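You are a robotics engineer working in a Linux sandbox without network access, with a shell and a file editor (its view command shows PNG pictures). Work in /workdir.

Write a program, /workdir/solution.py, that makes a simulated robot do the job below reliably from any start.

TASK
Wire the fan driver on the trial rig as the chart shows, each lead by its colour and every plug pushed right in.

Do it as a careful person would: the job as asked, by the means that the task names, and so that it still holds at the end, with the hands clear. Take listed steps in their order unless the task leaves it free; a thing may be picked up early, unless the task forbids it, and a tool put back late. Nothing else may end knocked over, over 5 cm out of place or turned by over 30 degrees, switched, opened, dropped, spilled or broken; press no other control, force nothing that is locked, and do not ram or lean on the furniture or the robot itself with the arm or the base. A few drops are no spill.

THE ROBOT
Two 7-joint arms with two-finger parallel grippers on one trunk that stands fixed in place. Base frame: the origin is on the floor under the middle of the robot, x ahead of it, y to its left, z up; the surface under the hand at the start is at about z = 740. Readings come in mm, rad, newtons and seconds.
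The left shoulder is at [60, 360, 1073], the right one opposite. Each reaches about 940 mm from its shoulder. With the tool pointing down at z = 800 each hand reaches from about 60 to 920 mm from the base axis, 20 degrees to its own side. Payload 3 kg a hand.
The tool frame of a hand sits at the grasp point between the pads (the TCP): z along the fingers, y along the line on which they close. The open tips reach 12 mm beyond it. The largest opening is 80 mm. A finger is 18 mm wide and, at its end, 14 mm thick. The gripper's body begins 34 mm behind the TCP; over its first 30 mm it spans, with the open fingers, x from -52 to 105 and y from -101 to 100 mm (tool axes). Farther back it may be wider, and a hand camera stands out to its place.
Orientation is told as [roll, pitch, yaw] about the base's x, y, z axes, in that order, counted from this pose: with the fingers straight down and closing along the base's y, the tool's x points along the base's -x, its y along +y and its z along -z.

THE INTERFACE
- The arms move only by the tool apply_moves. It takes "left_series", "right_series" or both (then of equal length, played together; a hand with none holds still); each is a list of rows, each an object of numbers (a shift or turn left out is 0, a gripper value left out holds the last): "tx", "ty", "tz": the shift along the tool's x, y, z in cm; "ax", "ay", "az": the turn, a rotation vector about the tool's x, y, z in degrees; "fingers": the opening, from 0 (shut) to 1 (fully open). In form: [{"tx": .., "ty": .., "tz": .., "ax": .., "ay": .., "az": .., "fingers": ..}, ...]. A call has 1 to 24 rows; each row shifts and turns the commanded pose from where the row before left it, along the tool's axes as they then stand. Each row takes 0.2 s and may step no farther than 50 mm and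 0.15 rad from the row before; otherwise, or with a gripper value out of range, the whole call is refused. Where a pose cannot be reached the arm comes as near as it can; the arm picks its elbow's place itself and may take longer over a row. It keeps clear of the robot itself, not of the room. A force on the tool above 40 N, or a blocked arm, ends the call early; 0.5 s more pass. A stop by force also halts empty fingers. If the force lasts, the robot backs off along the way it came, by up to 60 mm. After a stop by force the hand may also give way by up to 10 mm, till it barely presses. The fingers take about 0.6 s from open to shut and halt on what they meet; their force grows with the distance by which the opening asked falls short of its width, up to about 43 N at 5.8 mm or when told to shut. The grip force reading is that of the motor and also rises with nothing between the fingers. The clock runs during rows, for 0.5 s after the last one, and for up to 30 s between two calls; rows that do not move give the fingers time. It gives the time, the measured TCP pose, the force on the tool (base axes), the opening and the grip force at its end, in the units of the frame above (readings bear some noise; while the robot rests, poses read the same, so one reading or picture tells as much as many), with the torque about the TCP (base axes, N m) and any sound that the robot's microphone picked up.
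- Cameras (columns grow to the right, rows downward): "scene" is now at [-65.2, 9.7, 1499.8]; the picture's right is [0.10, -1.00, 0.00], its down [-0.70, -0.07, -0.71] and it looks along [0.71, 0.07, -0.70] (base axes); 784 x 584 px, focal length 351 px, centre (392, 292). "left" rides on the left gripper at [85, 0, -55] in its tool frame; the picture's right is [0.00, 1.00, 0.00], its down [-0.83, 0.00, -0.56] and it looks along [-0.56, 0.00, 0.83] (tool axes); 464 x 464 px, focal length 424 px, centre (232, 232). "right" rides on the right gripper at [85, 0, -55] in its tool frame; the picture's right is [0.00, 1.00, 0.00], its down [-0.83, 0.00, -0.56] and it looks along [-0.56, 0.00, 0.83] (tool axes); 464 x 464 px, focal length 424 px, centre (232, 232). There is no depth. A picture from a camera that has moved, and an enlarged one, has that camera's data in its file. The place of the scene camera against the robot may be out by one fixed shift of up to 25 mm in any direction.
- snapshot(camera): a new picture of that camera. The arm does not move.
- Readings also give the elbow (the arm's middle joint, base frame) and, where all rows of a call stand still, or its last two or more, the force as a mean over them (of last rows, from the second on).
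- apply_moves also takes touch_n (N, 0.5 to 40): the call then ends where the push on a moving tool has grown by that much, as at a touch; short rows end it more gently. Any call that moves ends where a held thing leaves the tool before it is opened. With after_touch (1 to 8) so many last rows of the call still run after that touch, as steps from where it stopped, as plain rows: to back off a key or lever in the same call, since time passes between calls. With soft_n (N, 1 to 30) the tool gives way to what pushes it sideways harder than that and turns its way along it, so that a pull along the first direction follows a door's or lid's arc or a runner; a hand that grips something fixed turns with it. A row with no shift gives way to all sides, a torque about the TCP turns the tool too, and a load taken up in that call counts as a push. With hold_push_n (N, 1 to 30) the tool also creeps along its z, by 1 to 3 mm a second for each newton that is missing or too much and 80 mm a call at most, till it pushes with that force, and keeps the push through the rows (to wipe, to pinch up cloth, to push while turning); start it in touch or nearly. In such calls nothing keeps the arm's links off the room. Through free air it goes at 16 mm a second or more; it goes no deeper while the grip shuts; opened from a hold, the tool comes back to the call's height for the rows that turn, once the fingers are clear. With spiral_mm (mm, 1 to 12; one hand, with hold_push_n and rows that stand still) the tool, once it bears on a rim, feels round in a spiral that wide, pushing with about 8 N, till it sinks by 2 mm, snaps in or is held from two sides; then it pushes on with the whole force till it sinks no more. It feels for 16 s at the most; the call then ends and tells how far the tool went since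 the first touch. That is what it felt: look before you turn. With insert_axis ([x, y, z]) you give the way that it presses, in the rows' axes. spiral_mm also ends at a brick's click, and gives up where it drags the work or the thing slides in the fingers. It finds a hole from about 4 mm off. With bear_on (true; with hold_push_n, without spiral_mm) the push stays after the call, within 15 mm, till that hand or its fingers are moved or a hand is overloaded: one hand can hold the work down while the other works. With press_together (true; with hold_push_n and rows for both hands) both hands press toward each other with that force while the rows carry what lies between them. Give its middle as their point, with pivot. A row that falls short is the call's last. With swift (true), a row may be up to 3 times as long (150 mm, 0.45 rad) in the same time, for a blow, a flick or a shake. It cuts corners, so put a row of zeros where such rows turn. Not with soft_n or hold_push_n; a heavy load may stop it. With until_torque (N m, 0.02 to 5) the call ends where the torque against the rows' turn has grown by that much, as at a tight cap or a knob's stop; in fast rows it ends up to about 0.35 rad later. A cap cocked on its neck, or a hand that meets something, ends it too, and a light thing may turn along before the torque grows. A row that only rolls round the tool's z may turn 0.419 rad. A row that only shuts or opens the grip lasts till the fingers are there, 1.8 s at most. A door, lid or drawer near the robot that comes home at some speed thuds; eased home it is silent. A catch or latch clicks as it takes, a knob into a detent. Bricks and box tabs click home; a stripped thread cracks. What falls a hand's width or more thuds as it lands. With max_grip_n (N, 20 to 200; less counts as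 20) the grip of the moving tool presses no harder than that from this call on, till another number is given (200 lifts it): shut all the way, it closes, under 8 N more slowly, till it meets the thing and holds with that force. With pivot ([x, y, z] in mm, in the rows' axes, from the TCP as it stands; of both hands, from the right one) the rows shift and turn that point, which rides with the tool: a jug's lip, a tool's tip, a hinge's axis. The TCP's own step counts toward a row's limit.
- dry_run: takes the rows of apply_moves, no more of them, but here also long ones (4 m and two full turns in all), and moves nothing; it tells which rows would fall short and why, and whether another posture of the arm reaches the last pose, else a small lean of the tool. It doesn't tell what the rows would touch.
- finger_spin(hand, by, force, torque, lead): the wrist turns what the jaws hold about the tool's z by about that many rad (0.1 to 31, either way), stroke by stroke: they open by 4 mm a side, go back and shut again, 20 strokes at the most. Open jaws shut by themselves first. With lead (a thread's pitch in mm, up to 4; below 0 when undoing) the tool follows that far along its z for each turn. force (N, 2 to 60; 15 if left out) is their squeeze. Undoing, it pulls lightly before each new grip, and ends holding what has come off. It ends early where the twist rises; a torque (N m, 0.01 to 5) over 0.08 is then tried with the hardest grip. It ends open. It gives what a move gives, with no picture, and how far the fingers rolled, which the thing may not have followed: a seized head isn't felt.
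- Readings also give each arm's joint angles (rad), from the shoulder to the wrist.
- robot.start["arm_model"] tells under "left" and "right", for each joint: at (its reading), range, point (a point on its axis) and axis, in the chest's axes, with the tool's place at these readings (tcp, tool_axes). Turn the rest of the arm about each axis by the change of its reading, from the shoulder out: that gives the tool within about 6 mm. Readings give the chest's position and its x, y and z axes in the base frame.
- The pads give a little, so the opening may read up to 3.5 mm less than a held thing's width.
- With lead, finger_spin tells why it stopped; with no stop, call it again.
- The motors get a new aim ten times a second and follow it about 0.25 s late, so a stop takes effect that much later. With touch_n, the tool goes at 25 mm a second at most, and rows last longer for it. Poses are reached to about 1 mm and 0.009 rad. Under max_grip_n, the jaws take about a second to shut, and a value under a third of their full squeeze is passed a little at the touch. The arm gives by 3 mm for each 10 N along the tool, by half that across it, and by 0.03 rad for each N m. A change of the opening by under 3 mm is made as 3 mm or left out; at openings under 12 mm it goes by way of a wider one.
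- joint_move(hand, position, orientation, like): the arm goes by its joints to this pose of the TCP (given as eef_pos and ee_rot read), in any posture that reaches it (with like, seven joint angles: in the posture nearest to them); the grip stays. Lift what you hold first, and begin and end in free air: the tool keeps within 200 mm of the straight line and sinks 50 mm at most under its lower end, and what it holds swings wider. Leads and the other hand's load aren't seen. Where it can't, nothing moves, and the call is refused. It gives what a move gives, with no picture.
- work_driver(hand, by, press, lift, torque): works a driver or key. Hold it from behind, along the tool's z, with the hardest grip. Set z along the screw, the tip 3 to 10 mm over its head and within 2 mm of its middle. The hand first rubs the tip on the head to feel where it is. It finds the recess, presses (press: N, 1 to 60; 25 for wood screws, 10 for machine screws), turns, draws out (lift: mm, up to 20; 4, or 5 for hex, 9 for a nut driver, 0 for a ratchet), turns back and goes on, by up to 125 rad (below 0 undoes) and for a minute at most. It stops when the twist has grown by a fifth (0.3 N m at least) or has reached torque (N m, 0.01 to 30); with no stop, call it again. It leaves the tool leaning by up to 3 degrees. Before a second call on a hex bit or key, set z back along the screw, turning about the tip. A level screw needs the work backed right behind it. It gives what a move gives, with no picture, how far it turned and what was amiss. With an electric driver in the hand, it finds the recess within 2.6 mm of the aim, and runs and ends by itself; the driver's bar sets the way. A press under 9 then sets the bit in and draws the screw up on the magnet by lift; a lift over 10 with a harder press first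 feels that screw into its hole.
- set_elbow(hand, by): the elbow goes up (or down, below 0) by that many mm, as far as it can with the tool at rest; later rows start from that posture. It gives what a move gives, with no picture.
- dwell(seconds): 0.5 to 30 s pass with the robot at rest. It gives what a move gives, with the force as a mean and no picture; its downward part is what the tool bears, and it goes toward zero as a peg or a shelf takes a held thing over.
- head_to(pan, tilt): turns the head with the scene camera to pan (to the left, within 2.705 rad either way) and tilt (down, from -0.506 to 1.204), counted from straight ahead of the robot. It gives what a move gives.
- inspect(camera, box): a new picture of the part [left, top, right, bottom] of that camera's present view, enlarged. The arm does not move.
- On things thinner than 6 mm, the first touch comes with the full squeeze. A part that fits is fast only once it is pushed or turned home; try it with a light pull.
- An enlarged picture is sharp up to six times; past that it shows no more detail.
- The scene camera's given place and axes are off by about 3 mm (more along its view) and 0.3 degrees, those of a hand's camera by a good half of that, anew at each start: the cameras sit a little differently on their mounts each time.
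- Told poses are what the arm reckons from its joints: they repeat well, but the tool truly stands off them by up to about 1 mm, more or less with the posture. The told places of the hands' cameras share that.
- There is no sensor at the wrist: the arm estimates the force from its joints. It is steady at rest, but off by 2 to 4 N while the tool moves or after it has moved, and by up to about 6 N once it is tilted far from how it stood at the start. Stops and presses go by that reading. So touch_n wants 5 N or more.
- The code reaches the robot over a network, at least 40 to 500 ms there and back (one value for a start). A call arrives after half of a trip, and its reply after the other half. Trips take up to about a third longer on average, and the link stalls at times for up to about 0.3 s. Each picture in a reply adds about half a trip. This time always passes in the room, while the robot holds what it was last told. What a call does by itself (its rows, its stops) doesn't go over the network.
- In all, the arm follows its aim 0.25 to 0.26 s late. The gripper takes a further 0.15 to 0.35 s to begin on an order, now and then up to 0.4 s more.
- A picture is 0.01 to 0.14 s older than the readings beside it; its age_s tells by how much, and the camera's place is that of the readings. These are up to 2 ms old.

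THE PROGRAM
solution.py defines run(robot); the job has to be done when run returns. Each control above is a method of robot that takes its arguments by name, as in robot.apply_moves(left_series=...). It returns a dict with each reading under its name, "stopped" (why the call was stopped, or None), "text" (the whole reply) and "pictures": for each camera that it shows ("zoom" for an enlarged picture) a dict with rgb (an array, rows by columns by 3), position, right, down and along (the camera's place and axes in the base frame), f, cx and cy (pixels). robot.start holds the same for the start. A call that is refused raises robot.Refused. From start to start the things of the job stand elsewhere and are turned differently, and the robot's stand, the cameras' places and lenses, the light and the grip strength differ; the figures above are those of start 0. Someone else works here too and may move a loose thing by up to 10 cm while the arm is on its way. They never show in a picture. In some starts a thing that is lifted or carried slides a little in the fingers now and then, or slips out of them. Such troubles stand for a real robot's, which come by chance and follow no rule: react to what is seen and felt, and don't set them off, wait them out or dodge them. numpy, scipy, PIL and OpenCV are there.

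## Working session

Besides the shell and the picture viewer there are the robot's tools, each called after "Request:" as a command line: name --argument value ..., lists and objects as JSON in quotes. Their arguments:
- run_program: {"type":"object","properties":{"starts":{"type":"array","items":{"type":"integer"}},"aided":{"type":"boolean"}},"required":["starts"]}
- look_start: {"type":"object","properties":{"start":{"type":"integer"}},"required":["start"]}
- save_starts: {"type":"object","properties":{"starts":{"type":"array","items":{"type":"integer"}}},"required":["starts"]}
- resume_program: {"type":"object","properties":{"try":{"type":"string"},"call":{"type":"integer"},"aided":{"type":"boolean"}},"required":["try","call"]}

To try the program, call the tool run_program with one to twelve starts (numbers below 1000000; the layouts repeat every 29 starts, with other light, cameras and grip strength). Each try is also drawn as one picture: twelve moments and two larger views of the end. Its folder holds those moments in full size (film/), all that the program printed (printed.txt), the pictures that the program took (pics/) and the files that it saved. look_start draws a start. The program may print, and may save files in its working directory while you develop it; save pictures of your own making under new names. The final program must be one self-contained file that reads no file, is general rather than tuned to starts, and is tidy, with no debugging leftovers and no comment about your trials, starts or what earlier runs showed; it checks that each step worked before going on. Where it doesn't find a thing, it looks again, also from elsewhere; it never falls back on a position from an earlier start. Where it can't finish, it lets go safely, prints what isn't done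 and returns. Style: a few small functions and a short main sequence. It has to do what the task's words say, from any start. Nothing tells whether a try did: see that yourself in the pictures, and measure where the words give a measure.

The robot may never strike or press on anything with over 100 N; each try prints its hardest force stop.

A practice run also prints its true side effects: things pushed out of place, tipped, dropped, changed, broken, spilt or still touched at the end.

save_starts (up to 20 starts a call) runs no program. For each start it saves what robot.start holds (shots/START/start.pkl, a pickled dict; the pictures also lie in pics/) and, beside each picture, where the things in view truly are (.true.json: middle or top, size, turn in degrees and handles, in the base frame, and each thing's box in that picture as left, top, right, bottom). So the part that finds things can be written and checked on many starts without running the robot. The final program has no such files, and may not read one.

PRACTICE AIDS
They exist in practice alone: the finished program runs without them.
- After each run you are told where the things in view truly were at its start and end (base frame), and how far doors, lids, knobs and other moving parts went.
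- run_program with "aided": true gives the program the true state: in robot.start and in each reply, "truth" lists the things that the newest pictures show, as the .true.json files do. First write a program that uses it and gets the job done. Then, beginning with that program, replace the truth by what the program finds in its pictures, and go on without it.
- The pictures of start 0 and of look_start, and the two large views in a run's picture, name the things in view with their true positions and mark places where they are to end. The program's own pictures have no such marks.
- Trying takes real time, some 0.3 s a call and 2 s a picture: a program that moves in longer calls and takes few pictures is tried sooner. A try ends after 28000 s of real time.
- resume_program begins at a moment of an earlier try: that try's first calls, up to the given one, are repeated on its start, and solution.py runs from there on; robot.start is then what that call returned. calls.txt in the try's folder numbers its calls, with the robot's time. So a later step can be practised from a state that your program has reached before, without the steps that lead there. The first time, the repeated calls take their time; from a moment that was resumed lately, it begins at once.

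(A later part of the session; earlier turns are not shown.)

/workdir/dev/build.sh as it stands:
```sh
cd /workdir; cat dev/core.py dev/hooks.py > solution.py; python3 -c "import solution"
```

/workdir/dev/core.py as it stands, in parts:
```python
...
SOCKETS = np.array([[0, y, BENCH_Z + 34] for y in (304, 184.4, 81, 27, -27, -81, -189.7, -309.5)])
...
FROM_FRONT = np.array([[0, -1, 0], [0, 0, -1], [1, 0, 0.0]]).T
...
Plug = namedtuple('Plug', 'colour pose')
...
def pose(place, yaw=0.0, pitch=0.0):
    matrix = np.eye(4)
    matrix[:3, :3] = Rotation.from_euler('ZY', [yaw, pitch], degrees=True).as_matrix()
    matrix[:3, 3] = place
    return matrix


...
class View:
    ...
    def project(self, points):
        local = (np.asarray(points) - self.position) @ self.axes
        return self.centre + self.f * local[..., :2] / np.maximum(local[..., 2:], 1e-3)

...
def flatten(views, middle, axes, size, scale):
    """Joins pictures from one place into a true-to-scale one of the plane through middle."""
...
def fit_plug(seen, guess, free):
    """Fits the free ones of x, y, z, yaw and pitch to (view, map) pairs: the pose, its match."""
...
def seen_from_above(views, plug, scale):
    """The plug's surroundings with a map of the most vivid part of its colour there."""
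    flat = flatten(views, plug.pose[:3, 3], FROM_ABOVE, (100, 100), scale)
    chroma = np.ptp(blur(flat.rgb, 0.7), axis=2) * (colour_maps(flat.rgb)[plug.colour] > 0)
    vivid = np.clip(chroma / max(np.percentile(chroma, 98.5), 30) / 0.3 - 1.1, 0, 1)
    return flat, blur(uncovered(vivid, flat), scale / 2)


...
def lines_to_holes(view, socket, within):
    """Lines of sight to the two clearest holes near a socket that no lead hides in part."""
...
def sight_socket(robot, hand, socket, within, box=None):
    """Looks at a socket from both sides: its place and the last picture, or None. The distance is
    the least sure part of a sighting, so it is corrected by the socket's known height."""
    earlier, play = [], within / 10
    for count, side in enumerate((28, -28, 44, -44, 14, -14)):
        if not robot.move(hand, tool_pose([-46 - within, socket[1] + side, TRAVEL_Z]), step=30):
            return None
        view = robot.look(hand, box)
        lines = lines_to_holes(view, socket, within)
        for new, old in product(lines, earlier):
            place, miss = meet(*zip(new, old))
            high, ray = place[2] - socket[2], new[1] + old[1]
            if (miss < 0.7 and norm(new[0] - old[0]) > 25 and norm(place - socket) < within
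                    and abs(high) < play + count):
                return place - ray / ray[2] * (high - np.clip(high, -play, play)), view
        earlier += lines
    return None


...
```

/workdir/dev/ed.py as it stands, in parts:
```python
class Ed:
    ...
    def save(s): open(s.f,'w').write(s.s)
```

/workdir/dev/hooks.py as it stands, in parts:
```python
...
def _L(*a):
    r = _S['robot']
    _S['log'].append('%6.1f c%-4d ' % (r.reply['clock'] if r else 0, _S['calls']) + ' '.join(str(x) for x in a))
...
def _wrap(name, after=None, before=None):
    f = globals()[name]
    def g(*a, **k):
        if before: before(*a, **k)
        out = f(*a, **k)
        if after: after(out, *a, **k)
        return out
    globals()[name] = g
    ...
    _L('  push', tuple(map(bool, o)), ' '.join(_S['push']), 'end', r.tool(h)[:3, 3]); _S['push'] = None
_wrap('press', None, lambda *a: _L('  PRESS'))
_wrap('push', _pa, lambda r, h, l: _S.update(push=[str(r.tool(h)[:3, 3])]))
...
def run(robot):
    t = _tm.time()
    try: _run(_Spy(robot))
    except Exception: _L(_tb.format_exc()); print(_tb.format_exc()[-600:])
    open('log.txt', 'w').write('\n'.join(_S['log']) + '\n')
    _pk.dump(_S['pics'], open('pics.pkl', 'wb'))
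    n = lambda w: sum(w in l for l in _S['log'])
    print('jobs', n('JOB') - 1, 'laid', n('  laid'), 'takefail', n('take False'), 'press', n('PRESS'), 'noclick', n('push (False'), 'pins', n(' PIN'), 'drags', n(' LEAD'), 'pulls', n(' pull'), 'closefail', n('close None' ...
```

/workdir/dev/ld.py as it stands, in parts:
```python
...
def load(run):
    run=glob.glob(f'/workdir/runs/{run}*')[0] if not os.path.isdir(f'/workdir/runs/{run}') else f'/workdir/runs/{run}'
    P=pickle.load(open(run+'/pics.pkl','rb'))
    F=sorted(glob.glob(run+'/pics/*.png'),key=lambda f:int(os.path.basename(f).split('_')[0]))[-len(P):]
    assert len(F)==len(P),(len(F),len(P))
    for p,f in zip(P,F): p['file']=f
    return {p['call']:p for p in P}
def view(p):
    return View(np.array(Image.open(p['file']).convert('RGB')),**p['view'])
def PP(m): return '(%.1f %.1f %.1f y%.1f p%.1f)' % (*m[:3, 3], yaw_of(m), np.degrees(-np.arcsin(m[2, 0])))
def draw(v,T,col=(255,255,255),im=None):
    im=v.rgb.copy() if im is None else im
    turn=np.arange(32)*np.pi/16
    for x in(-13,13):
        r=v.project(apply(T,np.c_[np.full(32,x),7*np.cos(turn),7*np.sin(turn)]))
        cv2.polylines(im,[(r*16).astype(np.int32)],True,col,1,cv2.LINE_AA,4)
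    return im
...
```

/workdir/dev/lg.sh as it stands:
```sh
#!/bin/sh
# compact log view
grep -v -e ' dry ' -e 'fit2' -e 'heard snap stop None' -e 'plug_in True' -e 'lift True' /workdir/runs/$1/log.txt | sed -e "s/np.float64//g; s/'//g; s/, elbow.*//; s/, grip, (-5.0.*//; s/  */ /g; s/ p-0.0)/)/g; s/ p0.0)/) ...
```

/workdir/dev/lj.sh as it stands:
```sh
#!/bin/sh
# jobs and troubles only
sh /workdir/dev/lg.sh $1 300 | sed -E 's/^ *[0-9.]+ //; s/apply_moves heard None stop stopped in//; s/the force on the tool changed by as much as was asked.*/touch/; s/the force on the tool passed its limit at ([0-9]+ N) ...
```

```bash
cd /workdir; grep -E 'sight|RIG|JOB.*insert' runs/030_start105/log.txt | cut -c1-70 | sed 's/JOB//' ; cd dev; python3 - <<'E'
from ld import *
P=load('030_start105'); ims=[]
for c in [c for c in P if 252<=c<=269 or 348<=c<=365]:
    v=view(P[c]); s=SOCKETS[0 if c<300 else 1]
    f=flatten([v],s,FROM_FRONT,(44,44),4)
    im=f.rgb.copy()
    for o,r in lines_to_holes(v,s,12): cv2.circle(im,tuple(int(x) for x in f.project(o+r)),2,(255,0,255),-1)
    ims.append(im)
Image.fromarray(np.vstack([np.hstack(ims[:6]),np.hstack(ims[6:12])])).save('a.png')
E
```

```text
  15.7 c13     sight [-21.5  -2.5   2.3]
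  27.0 c20     sight [-25.   -7.6  -3.1]
  29.8 c21   RIG True (760.8 1.8 0.0 y0 p-0.0) shift [ -3.7  -5.  -16.
 151.6 c89    ('left', 'blue', '(-224.9 115.5 747.0 y81 p-0.0)', 's
 177.5 c104    sight [0.1 1.5 0.1]
 207.5 c126   ('right', 'red', '(-212.2 -151.6 747.0 y-113 p0.0)', 
 235.3 c141    sight [ 0.2 -2.1 -0.2]
 265.7 c163   ('right', 'blue', '(-181.8 -292.0 747.0 y-107 p0.0)',
 299.7 c184    sight [ 0.  -1.8 -1.2]
 399.2 c242   ('left', 'red', '(-152.2 248.9 747.0 y77 p-0.0)', 'so
 433.1 c269    sight [ 3.3  2.3 -1.2]
 457.8 c281   ('right', 'green', '(-111.9 -318.0 747.0 y-85 p0.0)',
 482.1 c296    sight [ 0.3 -2.1 -0.6]
 549.2 c338   ('left', 'green', '(-236.6 139.2 747.0 y62 p-0.0)', '
 584.0 c365    sight None
 613.6 c377   ('right', 'yellow', '(-43.0 -420.2 747.0 y95 p-0.0)',
 640.6 c392    sight [-0.8 -2.7 -0.6]
 668.4 c413   ('left', 'green', '(-233.8 125.9 747.0 y34 p-0.0)', '
 704.7 c440    sight [ 2.8  2.1 -1.2]
 729.9 c460   ('right', 'yellow', '(-255.9 -234.9 747.0 y77 p-0.0)'
 754.4 c475    sight [ 0.2 -1.8 -0.1]
 788.9 c497   ('left', 'red', '(-121.9 276.8 747.0 y29 p-0.0)', 'so
 819.7 c521    sight [0.8 2.3 0.3]
```

View /workdir/dev/a.png

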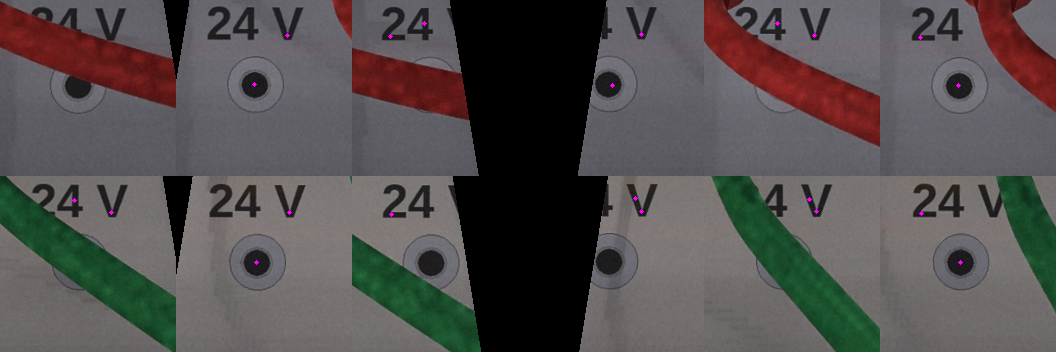

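```bash
cd /workdir/dev; sed -i 's/enumerate((28, -28, 44, -44, 14, -14))/enumerate((28, -28, 39, -39, 12, -12))/' core.py; diff core_v5.py core.py | grep -c '^[<>]'; python3 - <<'E'
s=open('hooks.py').read()
if "'shed'" not in s:
    s=s.replace("_wrap('press', None,","_wrap('shed', None, lambda *a: _L('  SHED None'))\n_wrap('press', None,").replace("'stops',","'sheds', n('SHED'), 'thuds', n('thud'), 'stops',")
open('hooks.py','w').write(s)
E
sh build.sh
```

```text
34
```

Request:
run_program --starts '[112,113,114,115,116,117,118,119,120,121,122,123]'

```text
start 112: the program ran to its end; ended at 589 s after 425 calls; force stops 0; side effects: none; picture: runs/037_start112/film.png
truly, at the start (base frame, mm): red lead middle [591.0, 50.0, 744.0]; red plug middle [584.0, 298.0, 747.0], turned 17.0 degrees; red plug middle [488.0, -169.0, 747.0], turned 135.0 degrees; blue lead middle [618.0, -61.0, 743.0]; blue plug middle [664.0, 150.0, 747.0], turned 163.0 degrees; blue plug middle [572.0, -272.0, 747.0], turned -6.0 degrees; green lead middle [589.0, -23.0, 744.0]; green plug middle [551.0, 220.0, 747.0], turned 177.0 degrees; green plug middle [633.0, -268.0, 747.0], turned -2.0 degrees; yellow lead middle [496.0, -105.0, 743.0]; yellow plug middle [435.0, 190.0, 747.0], turned 12.0 degrees; yellow plug middle [555.0, -400.0, 747.0], turned -169.0 degrees
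truly, at the end (base frame, mm): red lead middle [597.0, 189.0, 754.0]; red plug middle [696.0, 305.0, 774.0], turned 87.0 degrees; red plug middle [696.0, 27.0, 774.0], turned -89.0 degrees; blue lead middle [589.0, -100.0, 754.0]; blue plug middle [696.0, -27.0, 774.0], turned -85.0 degrees; blue plug middle [696.0, -190.0, 774.0], turned -92.0 degrees; green lead middle [583.0, 39.0, 754.0]; green plug middle [696.0, 185.0, 774.0], turned -81.0 degrees; green plug middle [696.0, -81.0, 774.0], turned -91.0 degrees; yellow lead middle [573.0, -113.0, 753.0]; yellow plug middle [696.0, 81.0, 774.0], turned -86.0 degrees; yellow plug middle [696.0, -310.0, 774.0], turned -98.0 degrees
jobs 12 laid 4 takefail 0 press 0 noclick 0 pins 0 drags 0 pulls 0 closefail 0 infail 0 sheds 0 thuds 0 stops 0 clock 588 real 784

start 113: the program ran to its end; ended at 948 s after 549 calls; force stops 0; side effects: none; picture: runs/037_start113/film.png
truly, at the start (base frame, mm): red lead middle [634.0, -80.0, 743.0]; red plug middle [646.0, 175.0, 747.0], turned -172.0 degrees; red plug middle [625.0, -335.0, 747.0], turned -2.0 degrees; blue lead middle [631.0, -45.0, 743.0]; blue plug middle [597.0, 167.0, 747.0], turned 161.0 degrees; blue plug middle [657.0, -259.0, 747.0], turned 123.0 degrees; green lead middle [560.0, 48.0, 743.0]; green plug middle [597.0, 295.0, 747.0], turned 172.0 degrees; green plug middle [521.0, -197.0, 747.0], turned -6.0 degrees; yellow lead middle [534.0, 56.0, 743.0]; yellow plug middle [466.0, 349.0, 747.0], turned 14.0 degrees; yellow plug middle [604.0, -237.0, 747.0], turned -169.0 degrees
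truly, at the end (base frame, mm): red lead middle [595.0, 137.0, 754.0]; red plug middle [696.0, 305.0, 774.0], turned 88.0 degrees; red plug middle [696.0, 27.0, 774.0], turned -89.0 degrees; blue lead middle [601.0, -74.0, 756.0]; blue plug middle [696.0, -27.0, 774.0], turned -90.0 degrees; blue plug middle [696.0, -190.0, 774.0], turned -91.0 degrees; green lead middle [591.0, 76.0, 753.0]; green plug middle [696.0, 185.0, 773.0], turned -79.0 degrees; green plug middle [696.0, -81.0, 774.0], turned -94.0 degrees; yellow lead middle [614.0, -84.0, 765.0]; yellow plug middle [696.0, 81.0, 774.0], turned -89.0 degrees; yellow plug middle [696.0, -310.0, 774.0], turned 90.0 degrees
jobs 17 laid 9 takefail 0 press 0 noclick 0 pins 0 drags 0 pulls 0 closefail 0 infail 1 sheds 0 thuds 0 stops 2 clock 947 real 1211

start 114: the program ran to its end; ended at 511 s after 388 calls; force stops 0; side effects: none; picture: runs/037_start114/film.png
truly, at the start (base frame, mm): red lead middle [670.0, 0.0, 743.0]; red plug middle [608.0, 244.0, 747.0], turned 7.0 degrees; red plug middle [702.0, -246.0, 747.0], turned 170.0 degrees; blue lead middle [572.0, -57.0, 743.0]; blue plug middle [531.0, 156.0, 747.0], turned -178.0 degrees; blue plug middle [612.0, -269.0, 747.0], turned 16.0 degrees; green lead middle [675.0, 93.0, 743.0]; green plug middle [698.0, 343.0, 747.0], turned -6.0 degrees; green plug middle [643.0, -155.0, 747.0], turned 177.0 degrees; yellow lead middle [552.0, -67.0, 743.0]; yellow plug middle [491.0, 228.0, 747.0], turned 12.0 degrees; yellow plug middle [611.0, -363.0, 747.0], turned -169.0 degrees
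truly, at the end (base frame, mm): red lead middle [642.0, 132.0, 756.0]; red plug middle [746.0, 305.0, 774.0], turned -90.0 degrees; red plug middle [746.0, 26.0, 774.0], turned -88.0 degrees; blue lead middle [645.0, -83.0, 756.0]; blue plug middle [746.0, -27.0, 774.0], turned -86.0 degrees; blue plug middle [746.0, -190.0, 774.0], turned -92.0 degrees; green lead middle [631.0, 52.0, 752.0]; green plug middle [746.0, 185.0, 774.0], turned -84.0 degrees; green plug middle [746.0, -81.0, 774.0], turned 118.0 degrees; yellow lead middle [626.0, -114.0, 753.0]; yellow plug middle [746.0, 81.0, 774.0], turned -87.0 degrees; yellow plug middle [746.0, -310.0, 774.0], turned -91.0 degrees
jobs 10 laid 2 takefail 0 press 0 noclick 0 pins 0 drags 0 pulls 0 closefail 0 infail 0 sheds 0 thuds 0 stops 0 clock 511 real 669

start 115: the program ran to its end; ended at 589 s after 424 calls; force stops 0; side effects: none; picture: runs/037_start115/film.png
truly, at the start (base frame, mm): red lead middle [655.0, 168.0, 743.0]; red plug middle [627.0, 422.0, 747.0], turned -174.0 degrees; red plug middle [684.0, -87.0, 747.0], turned 7.0 degrees; blue lead middle [600.0, 143.0, 743.0]; blue plug middle [625.0, 356.0, 747.0], turned 176.0 degrees; blue plug middle [521.0, -51.0, 747.0], turned -40.0 degrees; green lead middle [565.0, 226.0, 743.0]; green plug middle [586.0, 466.0, 747.0], turned -173.0 degrees; green plug middle [532.0, -5.0, 747.0], turned 19.0 degrees; yellow lead middle [599.0, -57.0, 743.0]; yellow plug middle [526.0, 234.0, 747.0], turned 17.0 degrees; yellow plug middle [665.0, -350.0, 747.0], turned -168.0 degrees
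truly, at the end (base frame, mm): red lead middle [672.0, 275.0, 754.0]; red plug middle [746.0, 405.0, 774.0], turned 87.0 degrees; red plug middle [746.0, 127.0, 774.0], turned 91.0 degrees; blue lead middle [648.0, 18.0, 755.0]; blue plug middle [746.0, 73.0, 774.0], turned -90.0 degrees; blue plug middle [746.0, -90.0, 774.0], turned 94.0 degrees; green lead middle [630.0, 157.0, 755.0]; green plug middle [746.0, 285.0, 774.0], turned 88.0 degrees; green plug middle [746.0, 19.0, 774.0], turned 90.0 degrees; yellow lead middle [625.0, -22.0, 754.0]; yellow plug middle [746.0, 181.0, 774.0], turned -87.0 degrees; yellow plug middle [746.0, -210.0, 774.0], turned -91.0 degrees
jobs 12 laid 4 takefail 0 press 0 noclick 0 pins 0 drags 0 pulls 0 closefail 0 infail 0 sheds 0 thuds 0 stops 0 clock 589 real 758

start 116: the program ran to its end; ended at 810 s after 548 calls; force stops 0; side effects: none; picture: runs/037_start116/film.png
truly, at the start (base frame, mm): red lead middle [616.0, 149.0, 743.0]; red plug middle [593.0, 404.0, 747.0], turned -161.0 degrees; red plug middle [643.0, -105.0, 747.0], turned 6.0 degrees; blue lead middle [662.0, -20.0, 743.0]; blue plug middle [672.0, 195.0, 747.0], turned 168.0 degrees; blue plug middle [652.0, -237.0, 747.0], turned 4.0 degrees; green lead middle [535.0, 217.0, 743.0]; green plug middle [548.0, 468.0, 747.0], turned 177.0 degrees; green plug middle [523.0, -34.0, 747.0], turned -2.0 degrees; yellow lead middle [585.0, 174.0, 743.0]; yellow plug middle [608.0, 475.0, 747.0], turned -4.0 degrees; yellow plug middle [567.0, -126.0, 747.0], turned 175.0 degrees
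truly, at the end (base frame, mm): red lead middle [612.0, 277.0, 755.0]; red plug middle [696.0, 455.0, 774.0], turned 90.0 degrees; red plug middle [696.0, 177.0, 774.0], turned -89.0 degrees; blue lead middle [599.0, 75.0, 754.0]; blue plug middle [696.0, 123.0, 774.0], turned 87.0 degrees; blue plug middle [696.0, -40.0, 774.0], turned -95.0 degrees; green lead middle [623.0, 196.0, 757.0]; green plug middle [696.0, 335.0, 774.0], turned 26.0 degrees; green plug middle [696.0, 69.0, 774.0], turned -91.0 degrees; yellow lead middle [605.0, 61.0, 752.0]; yellow plug middle [696.0, 231.0, 774.0], turned -86.0 degrees; yellow plug middle [696.0, -160.0, 774.0], turned -92.0 degrees
jobs 17 laid 8 takefail 1 press 0 noclick 0 pins 0 drags 0 pulls 0 closefail 0 infail 0 sheds 0 thuds 0 stops 3 clock 809 real 1097

start 117: the program ran to its end; ended at 649 s after 378 calls; force stops 0; side effects: none; picture: runs/037_start117/film.png
truly, at the start (base frame, mm): red lead middle [639.0, 73.0, 743.0]; red plug middle [639.0, 329.0, 747.0], turned 180.0 degrees; red plug middle [640.0, -183.0, 747.0], turned 1.0 degrees; blue lead middle [727.0, -136.0, 743.0]; blue plug middle [731.0, 80.0, 747.0], turned 170.0 degrees; blue plug middle [723.0, -353.0, 747.0], turned 4.0 degrees; green lead middle [549.0, 3.0, 743.0]; green plug middle [604.0, 247.0, 747.0], turned 166.0 degrees; green plug middle [488.0, -238.0, 747.0], turned -12.0 degrees; yellow lead middle [524.0, -80.0, 743.0]; yellow plug middle [517.0, 222.0, 747.0], turned 1.0 degrees; yellow plug middle [534.0, -381.0, 747.0], turned -179.0 degrees
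truly, at the end (base frame, mm): red lead middle [644.0, 138.0, 752.0]; red plug middle [746.0, 305.0, 774.0], turned 89.0 degrees; red plug middle [746.0, 27.0, 774.0], turned 64.0 degrees; blue lead middle [646.0, -86.0, 754.0]; blue plug middle [746.0, -27.0, 774.0], turned 89.0 degrees; blue plug middle [746.0, -190.0, 774.0], turned 94.0 degrees; green lead middle [630.0, 49.0, 753.0]; green plug middle [746.0, 185.0, 774.0], turned 83.0 degrees; green plug middle [746.0, -81.0, 773.0], turned 106.0 degrees; yellow lead middle [623.0, -113.0, 753.0]; yellow plug middle [746.0, 81.0, 774.0], turned -89.0 degrees; yellow plug middle [746.0, -310.0, 774.0], turned -97.0 degrees
jobs 10 laid 2 takefail 0 press 0 noclick 0 pins 0 drags 0 pulls 0 closefail 0 infail 0 sheds 0 thuds 0 stops 0 clock 647 real 719

start 118: the program ran to its end; ended at 1115 s after 728 calls; force stops 0; side effects: none; picture: runs/037_start118/film.png
truly, at the start (base frame, mm): red lead middle [650.0, 144.0, 743.0]; red plug middle [683.0, 398.0, 747.0], turned 172.0 degrees; red plug middle [620.0, -111.0, 747.0], turned -6.0 degrees; blue lead middle [562.0, -135.0, 743.0]; blue plug middle [577.0, 81.0, 747.0], turned 167.0 degrees; blue plug middle [546.0, -351.0, 747.0], turned 1.0 degrees; green lead middle [595.0, -29.0, 743.0]; green plug middle [592.0, 222.0, 747.0], turned -180.0 degrees; green plug middle [599.0, -280.0, 747.0], turned 1.0 degrees; yellow lead middle [470.0, -65.0, 743.0]; yellow plug middle [455.0, 236.0, 747.0], turned 3.0 degrees; yellow plug middle [483.0, -366.0, 747.0], turned -178.0 degrees
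truly, at the end (base frame, mm): red lead middle [579.0, 172.0, 755.0]; red plug middle [696.0, 305.0, 774.0], turned -85.0 degrees; red plug middle [696.0, 27.0, 774.0], turned -93.0 degrees; blue lead middle [627.0, -77.0, 764.0]; blue plug middle [696.0, -27.0, 774.0], turned -92.0 degrees; blue plug middle [696.0, -190.0, 774.0], turned 92.0 degrees; green lead middle [587.0, 51.0, 753.0]; green plug middle [696.0, 185.0, 774.0], turned -72.0 degrees; green plug middle [696.0, -81.0, 774.0], turned -91.0 degrees; yellow lead middle [579.0, -128.0, 754.0]; yellow plug middle [696.0, 81.0, 774.0], turned -85.0 degrees; yellow plug middle [696.0, -310.0, 774.0], turned -118.0 degrees
jobs 25 laid 13 takefail 1 press 0 noclick 0 pins 0 drags 1 pulls 0 closefail 2 infail 4 sheds 0 thuds 0 stops 0 clock 1114 real 1542

start 119: the program ran to its end; ended at 737 s after 525 calls; force stops 0; side effects: none; picture: runs/037_start119/film.png
truly, at the start (base frame, mm): red lead middle [609.0, -108.0, 743.0]; red plug middle [508.0, 107.0, 747.0], turned 40.0 degrees; red plug middle [613.0, -359.0, 747.0], turned 176.0 degrees; blue lead middle [549.0, 68.0, 744.0]; blue plug middle [543.0, 284.0, 747.0], turned 1.0 degrees; blue plug middle [536.0, -148.0, 747.0], turned 176.0 degrees; green lead middle [643.0, 108.0, 743.0]; green plug middle [647.0, 359.0, 747.0], turned 178.0 degrees; green plug middle [639.0, -143.0, 747.0], turned -1.0 degrees; yellow lead middle [498.0, 69.0, 743.0]; yellow plug middle [580.0, 352.0, 747.0], turned -18.0 degrees; yellow plug middle [475.0, -225.0, 747.0], turned 168.0 degrees
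truly, at the end (base frame, mm): red lead middle [602.0, 150.0, 763.0]; red plug middle [696.0, 305.0, 774.0], turned 90.0 degrees; red plug middle [696.0, 27.0, 774.0], turned -90.0 degrees; blue lead middle [588.0, -104.0, 755.0]; blue plug middle [696.0, -27.0, 774.0], turned -90.0 degrees; blue plug middle [696.0, -190.0, 773.0], turned -103.0 degrees; green lead middle [582.0, 56.0, 756.0]; green plug middle [696.0, 185.0, 774.0], turned -90.0 degrees; green plug middle [696.0, -81.0, 774.0], turned -90.0 degrees; yellow lead middle [573.0, -106.0, 754.0]; yellow plug middle [696.0, 81.0, 774.0], turned -87.0 degrees; yellow plug middle [696.0, -310.0, 774.0], turned -104.0 degrees
jobs 16 laid 8 takefail 0 press 0 noclick 0 pins 0 drags 0 pulls 0 closefail 0 infail 0 sheds 0 thuds 0 stops 0 clock 737 real 983

start 120: the program ran to its end; ended at 724 s after 397 calls; force stops 0; side effects: none; picture: runs/037_start120/film.png
truly, at the start (base frame, mm): red lead middle [678.0, -57.0, 743.0]; red plug middle [653.0, 198.0, 747.0], turned -175.0 degrees; red plug middle [705.0, -312.0, 747.0], turned 6.0 degrees; blue lead middle [620.0, -53.0, 743.0]; blue plug middle [598.0, 162.0, 747.0], turned 178.0 degrees; blue plug middle [642.0, -268.0, 747.0], turned 14.0 degrees; green lead middle [554.0, 123.0, 744.0]; green plug middle [541.0, 374.0, 747.0], turned -179.0 degrees; green plug middle [578.0, -126.0, 747.0], turned -2.0 degrees; yellow lead middle [558.0, -36.0, 743.0]; yellow plug middle [580.0, 258.0, 747.0], turned -1.0 degrees; yellow plug middle [510.0, -329.0, 747.0], turned 172.0 degrees
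truly, at the end (base frame, mm): red lead middle [638.0, 150.0, 760.0]; red plug middle [746.0, 305.0, 774.0], turned 90.0 degrees; red plug middle [746.0, 27.0, 774.0], turned 90.0 degrees; blue lead middle [642.0, -94.0, 755.0]; blue plug middle [746.0, -27.0, 774.0], turned -20.0 degrees; blue plug middle [746.0, -190.0, 774.0], turned -90.0 degrees; green lead middle [634.0, 57.0, 755.0]; green plug middle [746.0, 185.0, 774.0], turned -85.0 degrees; green plug middle [746.0, -81.0, 774.0], turned 110.0 degrees; yellow lead middle [630.0, -110.0, 753.0]; yellow plug middle [746.0, 81.0, 774.0], turned -87.0 degrees; yellow plug middle [746.0, -310.0, 774.0], turned 90.0 degrees
jobs 11 laid 3 takefail 0 press 0 noclick 0 pins 0 drags 0 pulls 0 closefail 0 infail 0 sheds 0 thuds 0 stops 0 clock 721 real 862

start 121: the program ran to its end; ended at 956 s after 647 calls; force stops 0; side effects: none; picture: runs/037_start121/film.png
truly, at the start (base frame, mm): red lead middle [686.0, 110.0, 743.0]; red plug middle [642.0, 362.0, 747.0], turned -170.0 degrees; red plug middle [732.0, -142.0, 747.0], turned 11.0 degrees; blue lead middle [677.0, 59.0, 743.0]; blue plug middle [687.0, 275.0, 747.0], turned 175.0 degrees; blue plug middle [667.0, -157.0, 747.0], turned 1.0 degrees; green lead middle [519.0, 53.0, 743.0]; green plug middle [487.0, 302.0, 747.0], turned -173.0 degrees; green plug middle [555.0, -194.0, 747.0], turned 6.0 degrees; yellow lead middle [547.0, -46.0, 743.0]; yellow plug middle [598.0, 250.0, 747.0], turned -10.0 degrees; yellow plug middle [487.0, -341.0, 747.0], turned 169.0 degrees
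truly, at the end (base frame, mm): red lead middle [645.0, 252.0, 756.0]; red plug middle [746.0, 405.0, 774.0], turned -91.0 degrees; red plug middle [746.0, 127.0, 774.0], turned -91.0 degrees; blue lead middle [581.0, 84.0, 758.0]; blue plug middle [746.0, 73.0, 774.0], turned 87.0 degrees; blue plug middle [507.0, 43.0, 752.0], turned -106.0 degrees; green lead middle [630.0, 150.0, 754.0]; green plug middle [746.0, 285.0, 774.0], turned 76.0 degrees; yellow lead middle [631.0, -2.0, 752.0]; yellow plug middle [746.0, -210.0, 774.0], turned -91.0 degrees
Not done: the blue plug is not home in socket 7 from the left.
jobs 39 laid 6 takefail 0 press 0 noclick 0 pins 0 drags 0 pulls 0 closefail 27 infail 0 sheds 0 thuds 0 stops 0 clock 955 real 1099

start 122: the program ran to its end; ended at 700 s after 451 calls; force stops 0; side effects: none; picture: runs/037_start122/film.png
truly, at the start (base frame, mm): red lead middle [718.0, 7.0, 743.0]; red plug middle [715.0, 264.0, 747.0], turned -180.0 degrees; red plug middle [726.0, -249.0, 747.0], turned 2.0 degrees; blue lead middle [704.0, -58.0, 743.0]; blue plug middle [727.0, 157.0, 747.0], turned 153.0 degrees; blue plug middle [680.0, -273.0, 747.0], turned 1.0 degrees; green lead middle [624.0, 156.0, 743.0]; green plug middle [656.0, 405.0, 747.0], turned 172.0 degrees; green plug middle [594.0, -94.0, 747.0], turned -7.0 degrees; yellow lead middle [553.0, -64.0, 743.0]; yellow plug middle [487.0, 230.0, 747.0], turned 13.0 degrees; yellow plug middle [616.0, -358.0, 747.0], turned -168.0 degrees
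truly, at the end (base frame, mm): red lead middle [664.0, 180.0, 762.0]; red plug middle [746.0, 355.0, 774.0], turned -95.0 degrees; red plug middle [746.0, 77.0, 774.0], turned -89.0 degrees; blue lead middle [654.0, -22.0, 756.0]; blue plug middle [746.0, 23.0, 774.0], turned -90.0 degrees; blue plug middle [746.0, -140.0, 774.0], turned -91.0 degrees; green lead middle [630.0, 106.0, 754.0]; green plug middle [746.0, 235.0, 774.0], turned -87.0 degrees; green plug middle [746.0, -31.0, 774.0], turned -92.0 degrees; yellow lead middle [625.0, -79.0, 752.0]; yellow plug middle [746.0, 131.0, 774.0], turned -88.0 degrees; yellow plug middle [746.0, -260.0, 774.0], turned 124.0 degrees
jobs 13 laid 5 takefail 0 press 0 noclick 0 pins 0 drags 0 pulls 0 closefail 0 infail 0 sheds 0 thuds 0 stops 0 clock 699 real 884

start 123: the program ran to its end; ended at 644 s after 399 calls; force stops 0; side effects: none; picture: runs/037_start123/film.png
truly, at the start (base frame, mm): red lead middle [670.0, 149.0, 743.0]; red plug middle [649.0, 404.0, 747.0], turned -176.0 degrees; red plug middle [693.0, -107.0, 747.0], turned 6.0 degrees; blue lead middle [628.0, 88.0, 743.0]; blue plug middle [609.0, 303.0, 747.0], turned -176.0 degrees; blue plug middle [645.0, -127.0, 747.0], turned 6.0 degrees; green lead middle [596.0, 215.0, 743.0]; green plug middle [549.0, 461.0, 747.0], turned 12.0 degrees; green plug middle [652.0, -29.0, 747.0], turned -148.0 degrees; yellow lead middle [491.0, 135.0, 743.0]; yellow plug middle [486.0, 436.0, 747.0], turned 1.0 degrees; yellow plug middle [493.0, -166.0, 747.0], turned -180.0 degrees
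truly, at the end (base frame, mm): red lead middle [651.0, 291.0, 755.0]; red plug middle [746.0, 455.0, 774.0], turned 90.0 degrees; red plug middle [746.0, 177.0, 774.0], turned -90.0 degrees; blue lead middle [645.0, 68.0, 756.0]; blue plug middle [746.0, 123.0, 774.0], turned -90.0 degrees; blue plug middle [746.0, -40.0, 774.0], turned -92.0 degrees; green lead middle [632.0, 193.0, 754.0]; green plug middle [746.0, 335.0, 774.0], turned -88.0 degrees; green plug middle [746.0, 69.0, 774.0], turned -94.0 degrees; yellow lead middle [623.0, 31.0, 753.0]; yellow plug middle [746.0, 231.0, 774.0], turned -85.0 degrees; yellow plug middle [746.0, -160.0, 773.0], turned -96.0 degrees
jobs 11 laid 3 takefail 0 press 0 noclick 0 pins 0 drags 0 pulls 0 closefail 0 infail 0 sheds 0 thuds 0 stops 0 clock 643 real 742
```

```bash
cd /workdir; sh dev/lj.sh 037_start121 | awk 'NR<=44'; echo ...; sh dev/lj.sh 037_start121 | tail -8; echo; sh dev/lj.sh 037_start118
```

```text
c26 r red, (-27 -241 y-79), END2, room 31)
c39 laid (-152 -226 750 y-85 p0) gap 25.9
c49 l blue, (-72 174 y93), END1, room 4)
c62 laid (-224 145 749 y77 p-0) gap 25.9
c71 r blue, (-90 -243 y-80), END0, room 25)
c84 laid (-176 -183 750 y-85 p0) gap 26.2
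c94 l yellow, (-161 150 y79), s2, insert, room 26)
c132 l green, (-272 202 y97), s1, insert, room 3)
c171 l blue, (-227 223 y68), s4, insert, room 62)
c209 r red, (-155 -236 y-109), s3, insert, room 7)
c248 l red, (-134 274 y139), s0, insert, room 79)
c289 r green, (-213 -212 y-90), TOP0, room -8)
c302 laid (-126 -243 748 y-80 p-0) gap 12.6
c311 r yellow, (-257 -396 y-142), s7, insert, room 99)
c349 r blue, (-158 -221 y-88), END0, room -9)
c362 laid (-224 -131 751 y-83) gap 25.9
c372 r green, (-156 -210 y-78), s5, insert, room 3)
c410 r blue, (-198 -142 y-93), TOP0, room -10)
c423 laid (-237 -37 748 y-77 p0) gap 12.9
c432 r blue, (-249 -53 y-39), s6, insert, room 29)
c435 close None 
c440 r blue, (-249 -53 y-39), s6, insert, room 28)
c443 close None 
c448 r blue, (-249 -53 y-39), s6, insert, room 28)
c451 close None 
c456 r blue, (-249 -53 y-39), s6, insert, room 29)
c459 close None 
c464 r blue, (-249 -53 y-39), s6, insert, room 28)
c467 close None 
c472 l blue, (-249 -53 y-39), TOP0, room 29)
c475 close None 
c480 l blue, (-249 -53 y-39), TOP0, room 27)
c483 close None 
c488 r blue, (-249 -53 y-38), s6, insert, room 28)
c491 close None 
c496 l blue, (-249 -53 y-39), TOP0, room 27)
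c499 close None 
c504 r blue, (-249 -53 y-39), s6, insert, room 29)
c507 close None 
c512 l blue, (-249 -53 y-38), TOP0, room 28)
c515 close None 
c520 r blue, (-249 -53 y-38), s6, insert, room 28)
c523 close None 
c528 l blue, (-249 -53 y-39), TOP0, room 28)
...
c616 l blue, (-249 -53 y-39), TOP0, room 28)
c619 close None 
c624 l blue, (-249 -53 y-39), TOP0, room 28)
c627 close None 
c632 r blue, (-249 -53 y-38), s6, insert, room 29)
c635 close None 
c640 l blue, (-249 -53 y-39), TOP0, room 29)
c643 close None 

c26 l red, (-27 398 y83), TOP0, room 99)
c39 laid (-139 383 748 y85 p0) gap 12.7
c48 r red, (-86 -102 y-101), END0, room 9)
c56 take False gap 36 z 762.8
c65 l red, (-87 133 y-58), LEAD2, room 4)
c73 slid [-185 189 774.7] gap 3.2
c82 r red, (-81 -26 y-76), END0, room 2)
c95 laid (-188 19 750 y-85 p0) gap 26.2
c105 l blue, (-131 80 y86), TOP0, room -16)
c118 laid (-151 65 750 y84) gap 12.6
c128 r blue, (-162 -357 y-99), s6, insert, room 25)
c166 l yellow, (-253 235 y91), TOP0, room -16)
c179 laid (-249 175 748 y79) gap 12.7
c189 l yellow, (-247 180 y69), s2, insert, room 18)
c228 l green, (-117 221 y90), s1, insert, room 48)
c266 l red, (-140 404 y6), s0, insert, room 99)
c305 r green, (-112 -216 y-87), s5, insert, room 3)
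c320 plug_in False
c324 laid (-185 -186 750 y-83 p-0) gap 12.5
c334 l blue, (-139 112 y74), TOP0, room -8)
c347 laid (-249 6 749 y85 p0) gap 12.5
c357 r yellow, (-225 -392 y-87), s7, insert, room 99)
c396 r green, (-174 -196 y-88), TOP0, room -17)
c409 laid (-236 -152 748 y-83 p-0) gap 12.7
c419 r green, (-235 -158 y-98), s5, insert, room 14)
c467 r blue, (-203 -6 y-119), TOP1, room -3)
c480 laid (-222 -50 751 y54) gap 12.5
c490 r blue, (-207 -45 y42), TOP0, room -8)
c503 laid (-237 -118 749 y85 p0) gap 13.0
c512 r blue, (-218 -108 y62), s4, insert, room 11)
c515 close None 
c520 r blue, (-218 -108 y62), s4, insert, room 12)
c523 close None 
c528 r blue, (-218 -108 y63), s4, insert, room 11)
c552 plug_in False
c556 laid (-224 -123 749 y85 p-0) gap 12.8
c566 r red, (-167 14 y-61), s3, insert, room -16)
c605 r blue, (-186 -152 y-10), TOP0, room -13)
c618 laid (-128 -106 750 y85 p-0) gap 12.8
c627 r blue, (-132 -135 y24), s4, insert, room 14)
c648 plug_in False
c652 laid (-128 -120 750 y85) gap 13.0
c662 r blue, (-139 -159 y-21), s4, insert, room 18)
c677 plug_in False
c681 laid (-139 -204 749 y-85) gap 13.0
c691 r blue, (-139 -189 y-63), s4, insert, room 11)
c728 JOB None
```

```bash
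cd /workdir/dev; cat > t44.py <<'E'
from ld import *
ims=[]
for run,c,col in (('037_start121',435,'blue'),('037_start121',475,'blue'),('037_start118',515,'blue'),('037_start118',523,'blue')):
    P=load(run); c=max(k for k in P if k<=c); p=P[c]; v=view(p)
    s=max(k for k,q in P.items() if k<c and 'bench' in q)
    plug=[Plug(*q) for q in P[s]['bench']['loose'] if q[0]==col][0]
    seen=[seen_from_above([v],plug,3)]
    fits=[fit_plug(seen,plug.pose@pose([0,0,pi/5],0,pi),(0,1,3)) for pi in (0,8,16,26)]
    print(run,c,PP(plug.pose),[(PP(f),round(float(s),2)) for f,s in fits])
    ims.append(np.vstack([cv2.resize(draw(v,plug.pose),(300,300)),draw(seen[0][0],fits[0][0]),np.dstack([seen[0][1]*255]*3).astype(np.uint8)]))
Image.fromarray(np.hstack(ims)).save('a.png')
E
python3 t44.py; grep -E 'held|sight|close' ../runs/037_start118/log.txt | awk '{c=substr($2,2)+0} (c>=305 && c<=320)||c>=510' | cut -c1-100
```

```text
037_start121 435 (-249.6 -53.3 747.0 y-39.3 p0.0) [('(-250.2 -52.7 747.0 y-52.7 p0.0)', 0.5), ('(-251.0 -52.8 748.6 y-48.2 p8.0)', 0.51), ('(-251.2 -52.8 750.2 y-47.5 p16.0)', 0.52), ('(-250.6 -52.8 752.2 y-49.8 p26.0)', 0.52)]
037_start121 475 (-249.8 -53.3 747.0 y-39.0 p0.0) [('(-249.9 -51.0 747.0 y-49.1 p0.0)', 0.5), ('(-250.3 -50.7 748.6 y-48.2 p8.0)', 0.51), ('(-250.6 -50.6 750.2 y-47.7 p16.0)', 0.52), ('(-252.9 -54.2 752.2 y-20.8 p26.0)', 1.05)]
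037_start118 515 (-218.1 -108.5 747.0 y62.2 p-0.0) [('(-226.3 -94.2 747.0 y79.1 p-0.0)', 0.88), ('(-228.0 -100.4 748.6 y78.0 p8.0)', 0.8), ('(-229.1 -104.1 750.2 y76.6 p16.0)', 0.79), ('(-227.0 -93.5 752.2 y73.9 p26.0)', 0.83)]
037_start118 523 (-218.1 -108.7 747.0 y62.3 p-0.0) [('(-226.4 -94.4 747.0 y79.5 p-0.0)', 0.88), ('(-228.0 -100.8 748.6 y78.2 p8.0)', 0.8), ('(-229.0 -104.5 750.2 y76.3 p16.0)', 0.79), ('(-227.2 -93.9 752.2 y74.9 p26.0)', 0.83)]
 466.4 c308    close (-111.1 -220.8 748.6 y-86 p8.0) 
 482.5 c320    sight [ 1.1  1.4 -0.6]
 482.5 c320    held (0.0 3.4 -1.9 y0 p-6.7) score 0.92  vs [ -48.9 -105.5  828.3]
 797.4 c515    close None 
 806.5 c523    close None 
 815.8 c531    close (-227.6 -100.0 747.0 y79 p-0.0) 
 842.8 c552    sight [-0.8  1.5  0.2]
 842.8 c552    held (0.0 4.3 3.4 y0 p-21.7) score 0.99  vs [-52.4  -9.7 833.9]
 877.5 c569    close (-166.5 12.6 747.0 y-61 p0.0) 
 893.3 c581    sight [-0.4  1.4 -0.2]
 893.3 c581    held (-0.0 3.8 -1.9 y-0 p-0.6) score 1.08  vs [-50.1   2.6 827.3]
 928.0 c608    close (-188.6 -151.5 747.0 y-10 p0.0) 
 965.4 c630    close (-133.3 -131.6 747.0 y31 p-0.0) 
 985.7 c648    sight [-0.8  1.4  0.3]
 985.7 c648    held (-0.0 3.9 5.0 y-0 p-25.8) score 0.85  vs [-52.4 -62.4 835.8]
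1019.2 c665    close (-137.7 -159.7 747.0 y-23 p0.0) 
1034.8 c677    sight [ 0.7  1.4 -0.7]
1034.8 c677    held (-0.0 3.9 1.2 y-0 p-16.0) score 0.84  vs [-50.6 -51.6 831.3]
1069.6 c694    close (-137.3 -192.9 747.0 y-63 p0.0) 
1085.2 c706    sight [ 0.2  1.4 -0.5]
1085.2 c706    held (-0.0 3.9 -1.1 y-0 p-0.9) score 0.80  vs [-50.1 -50.6 831.4]
```

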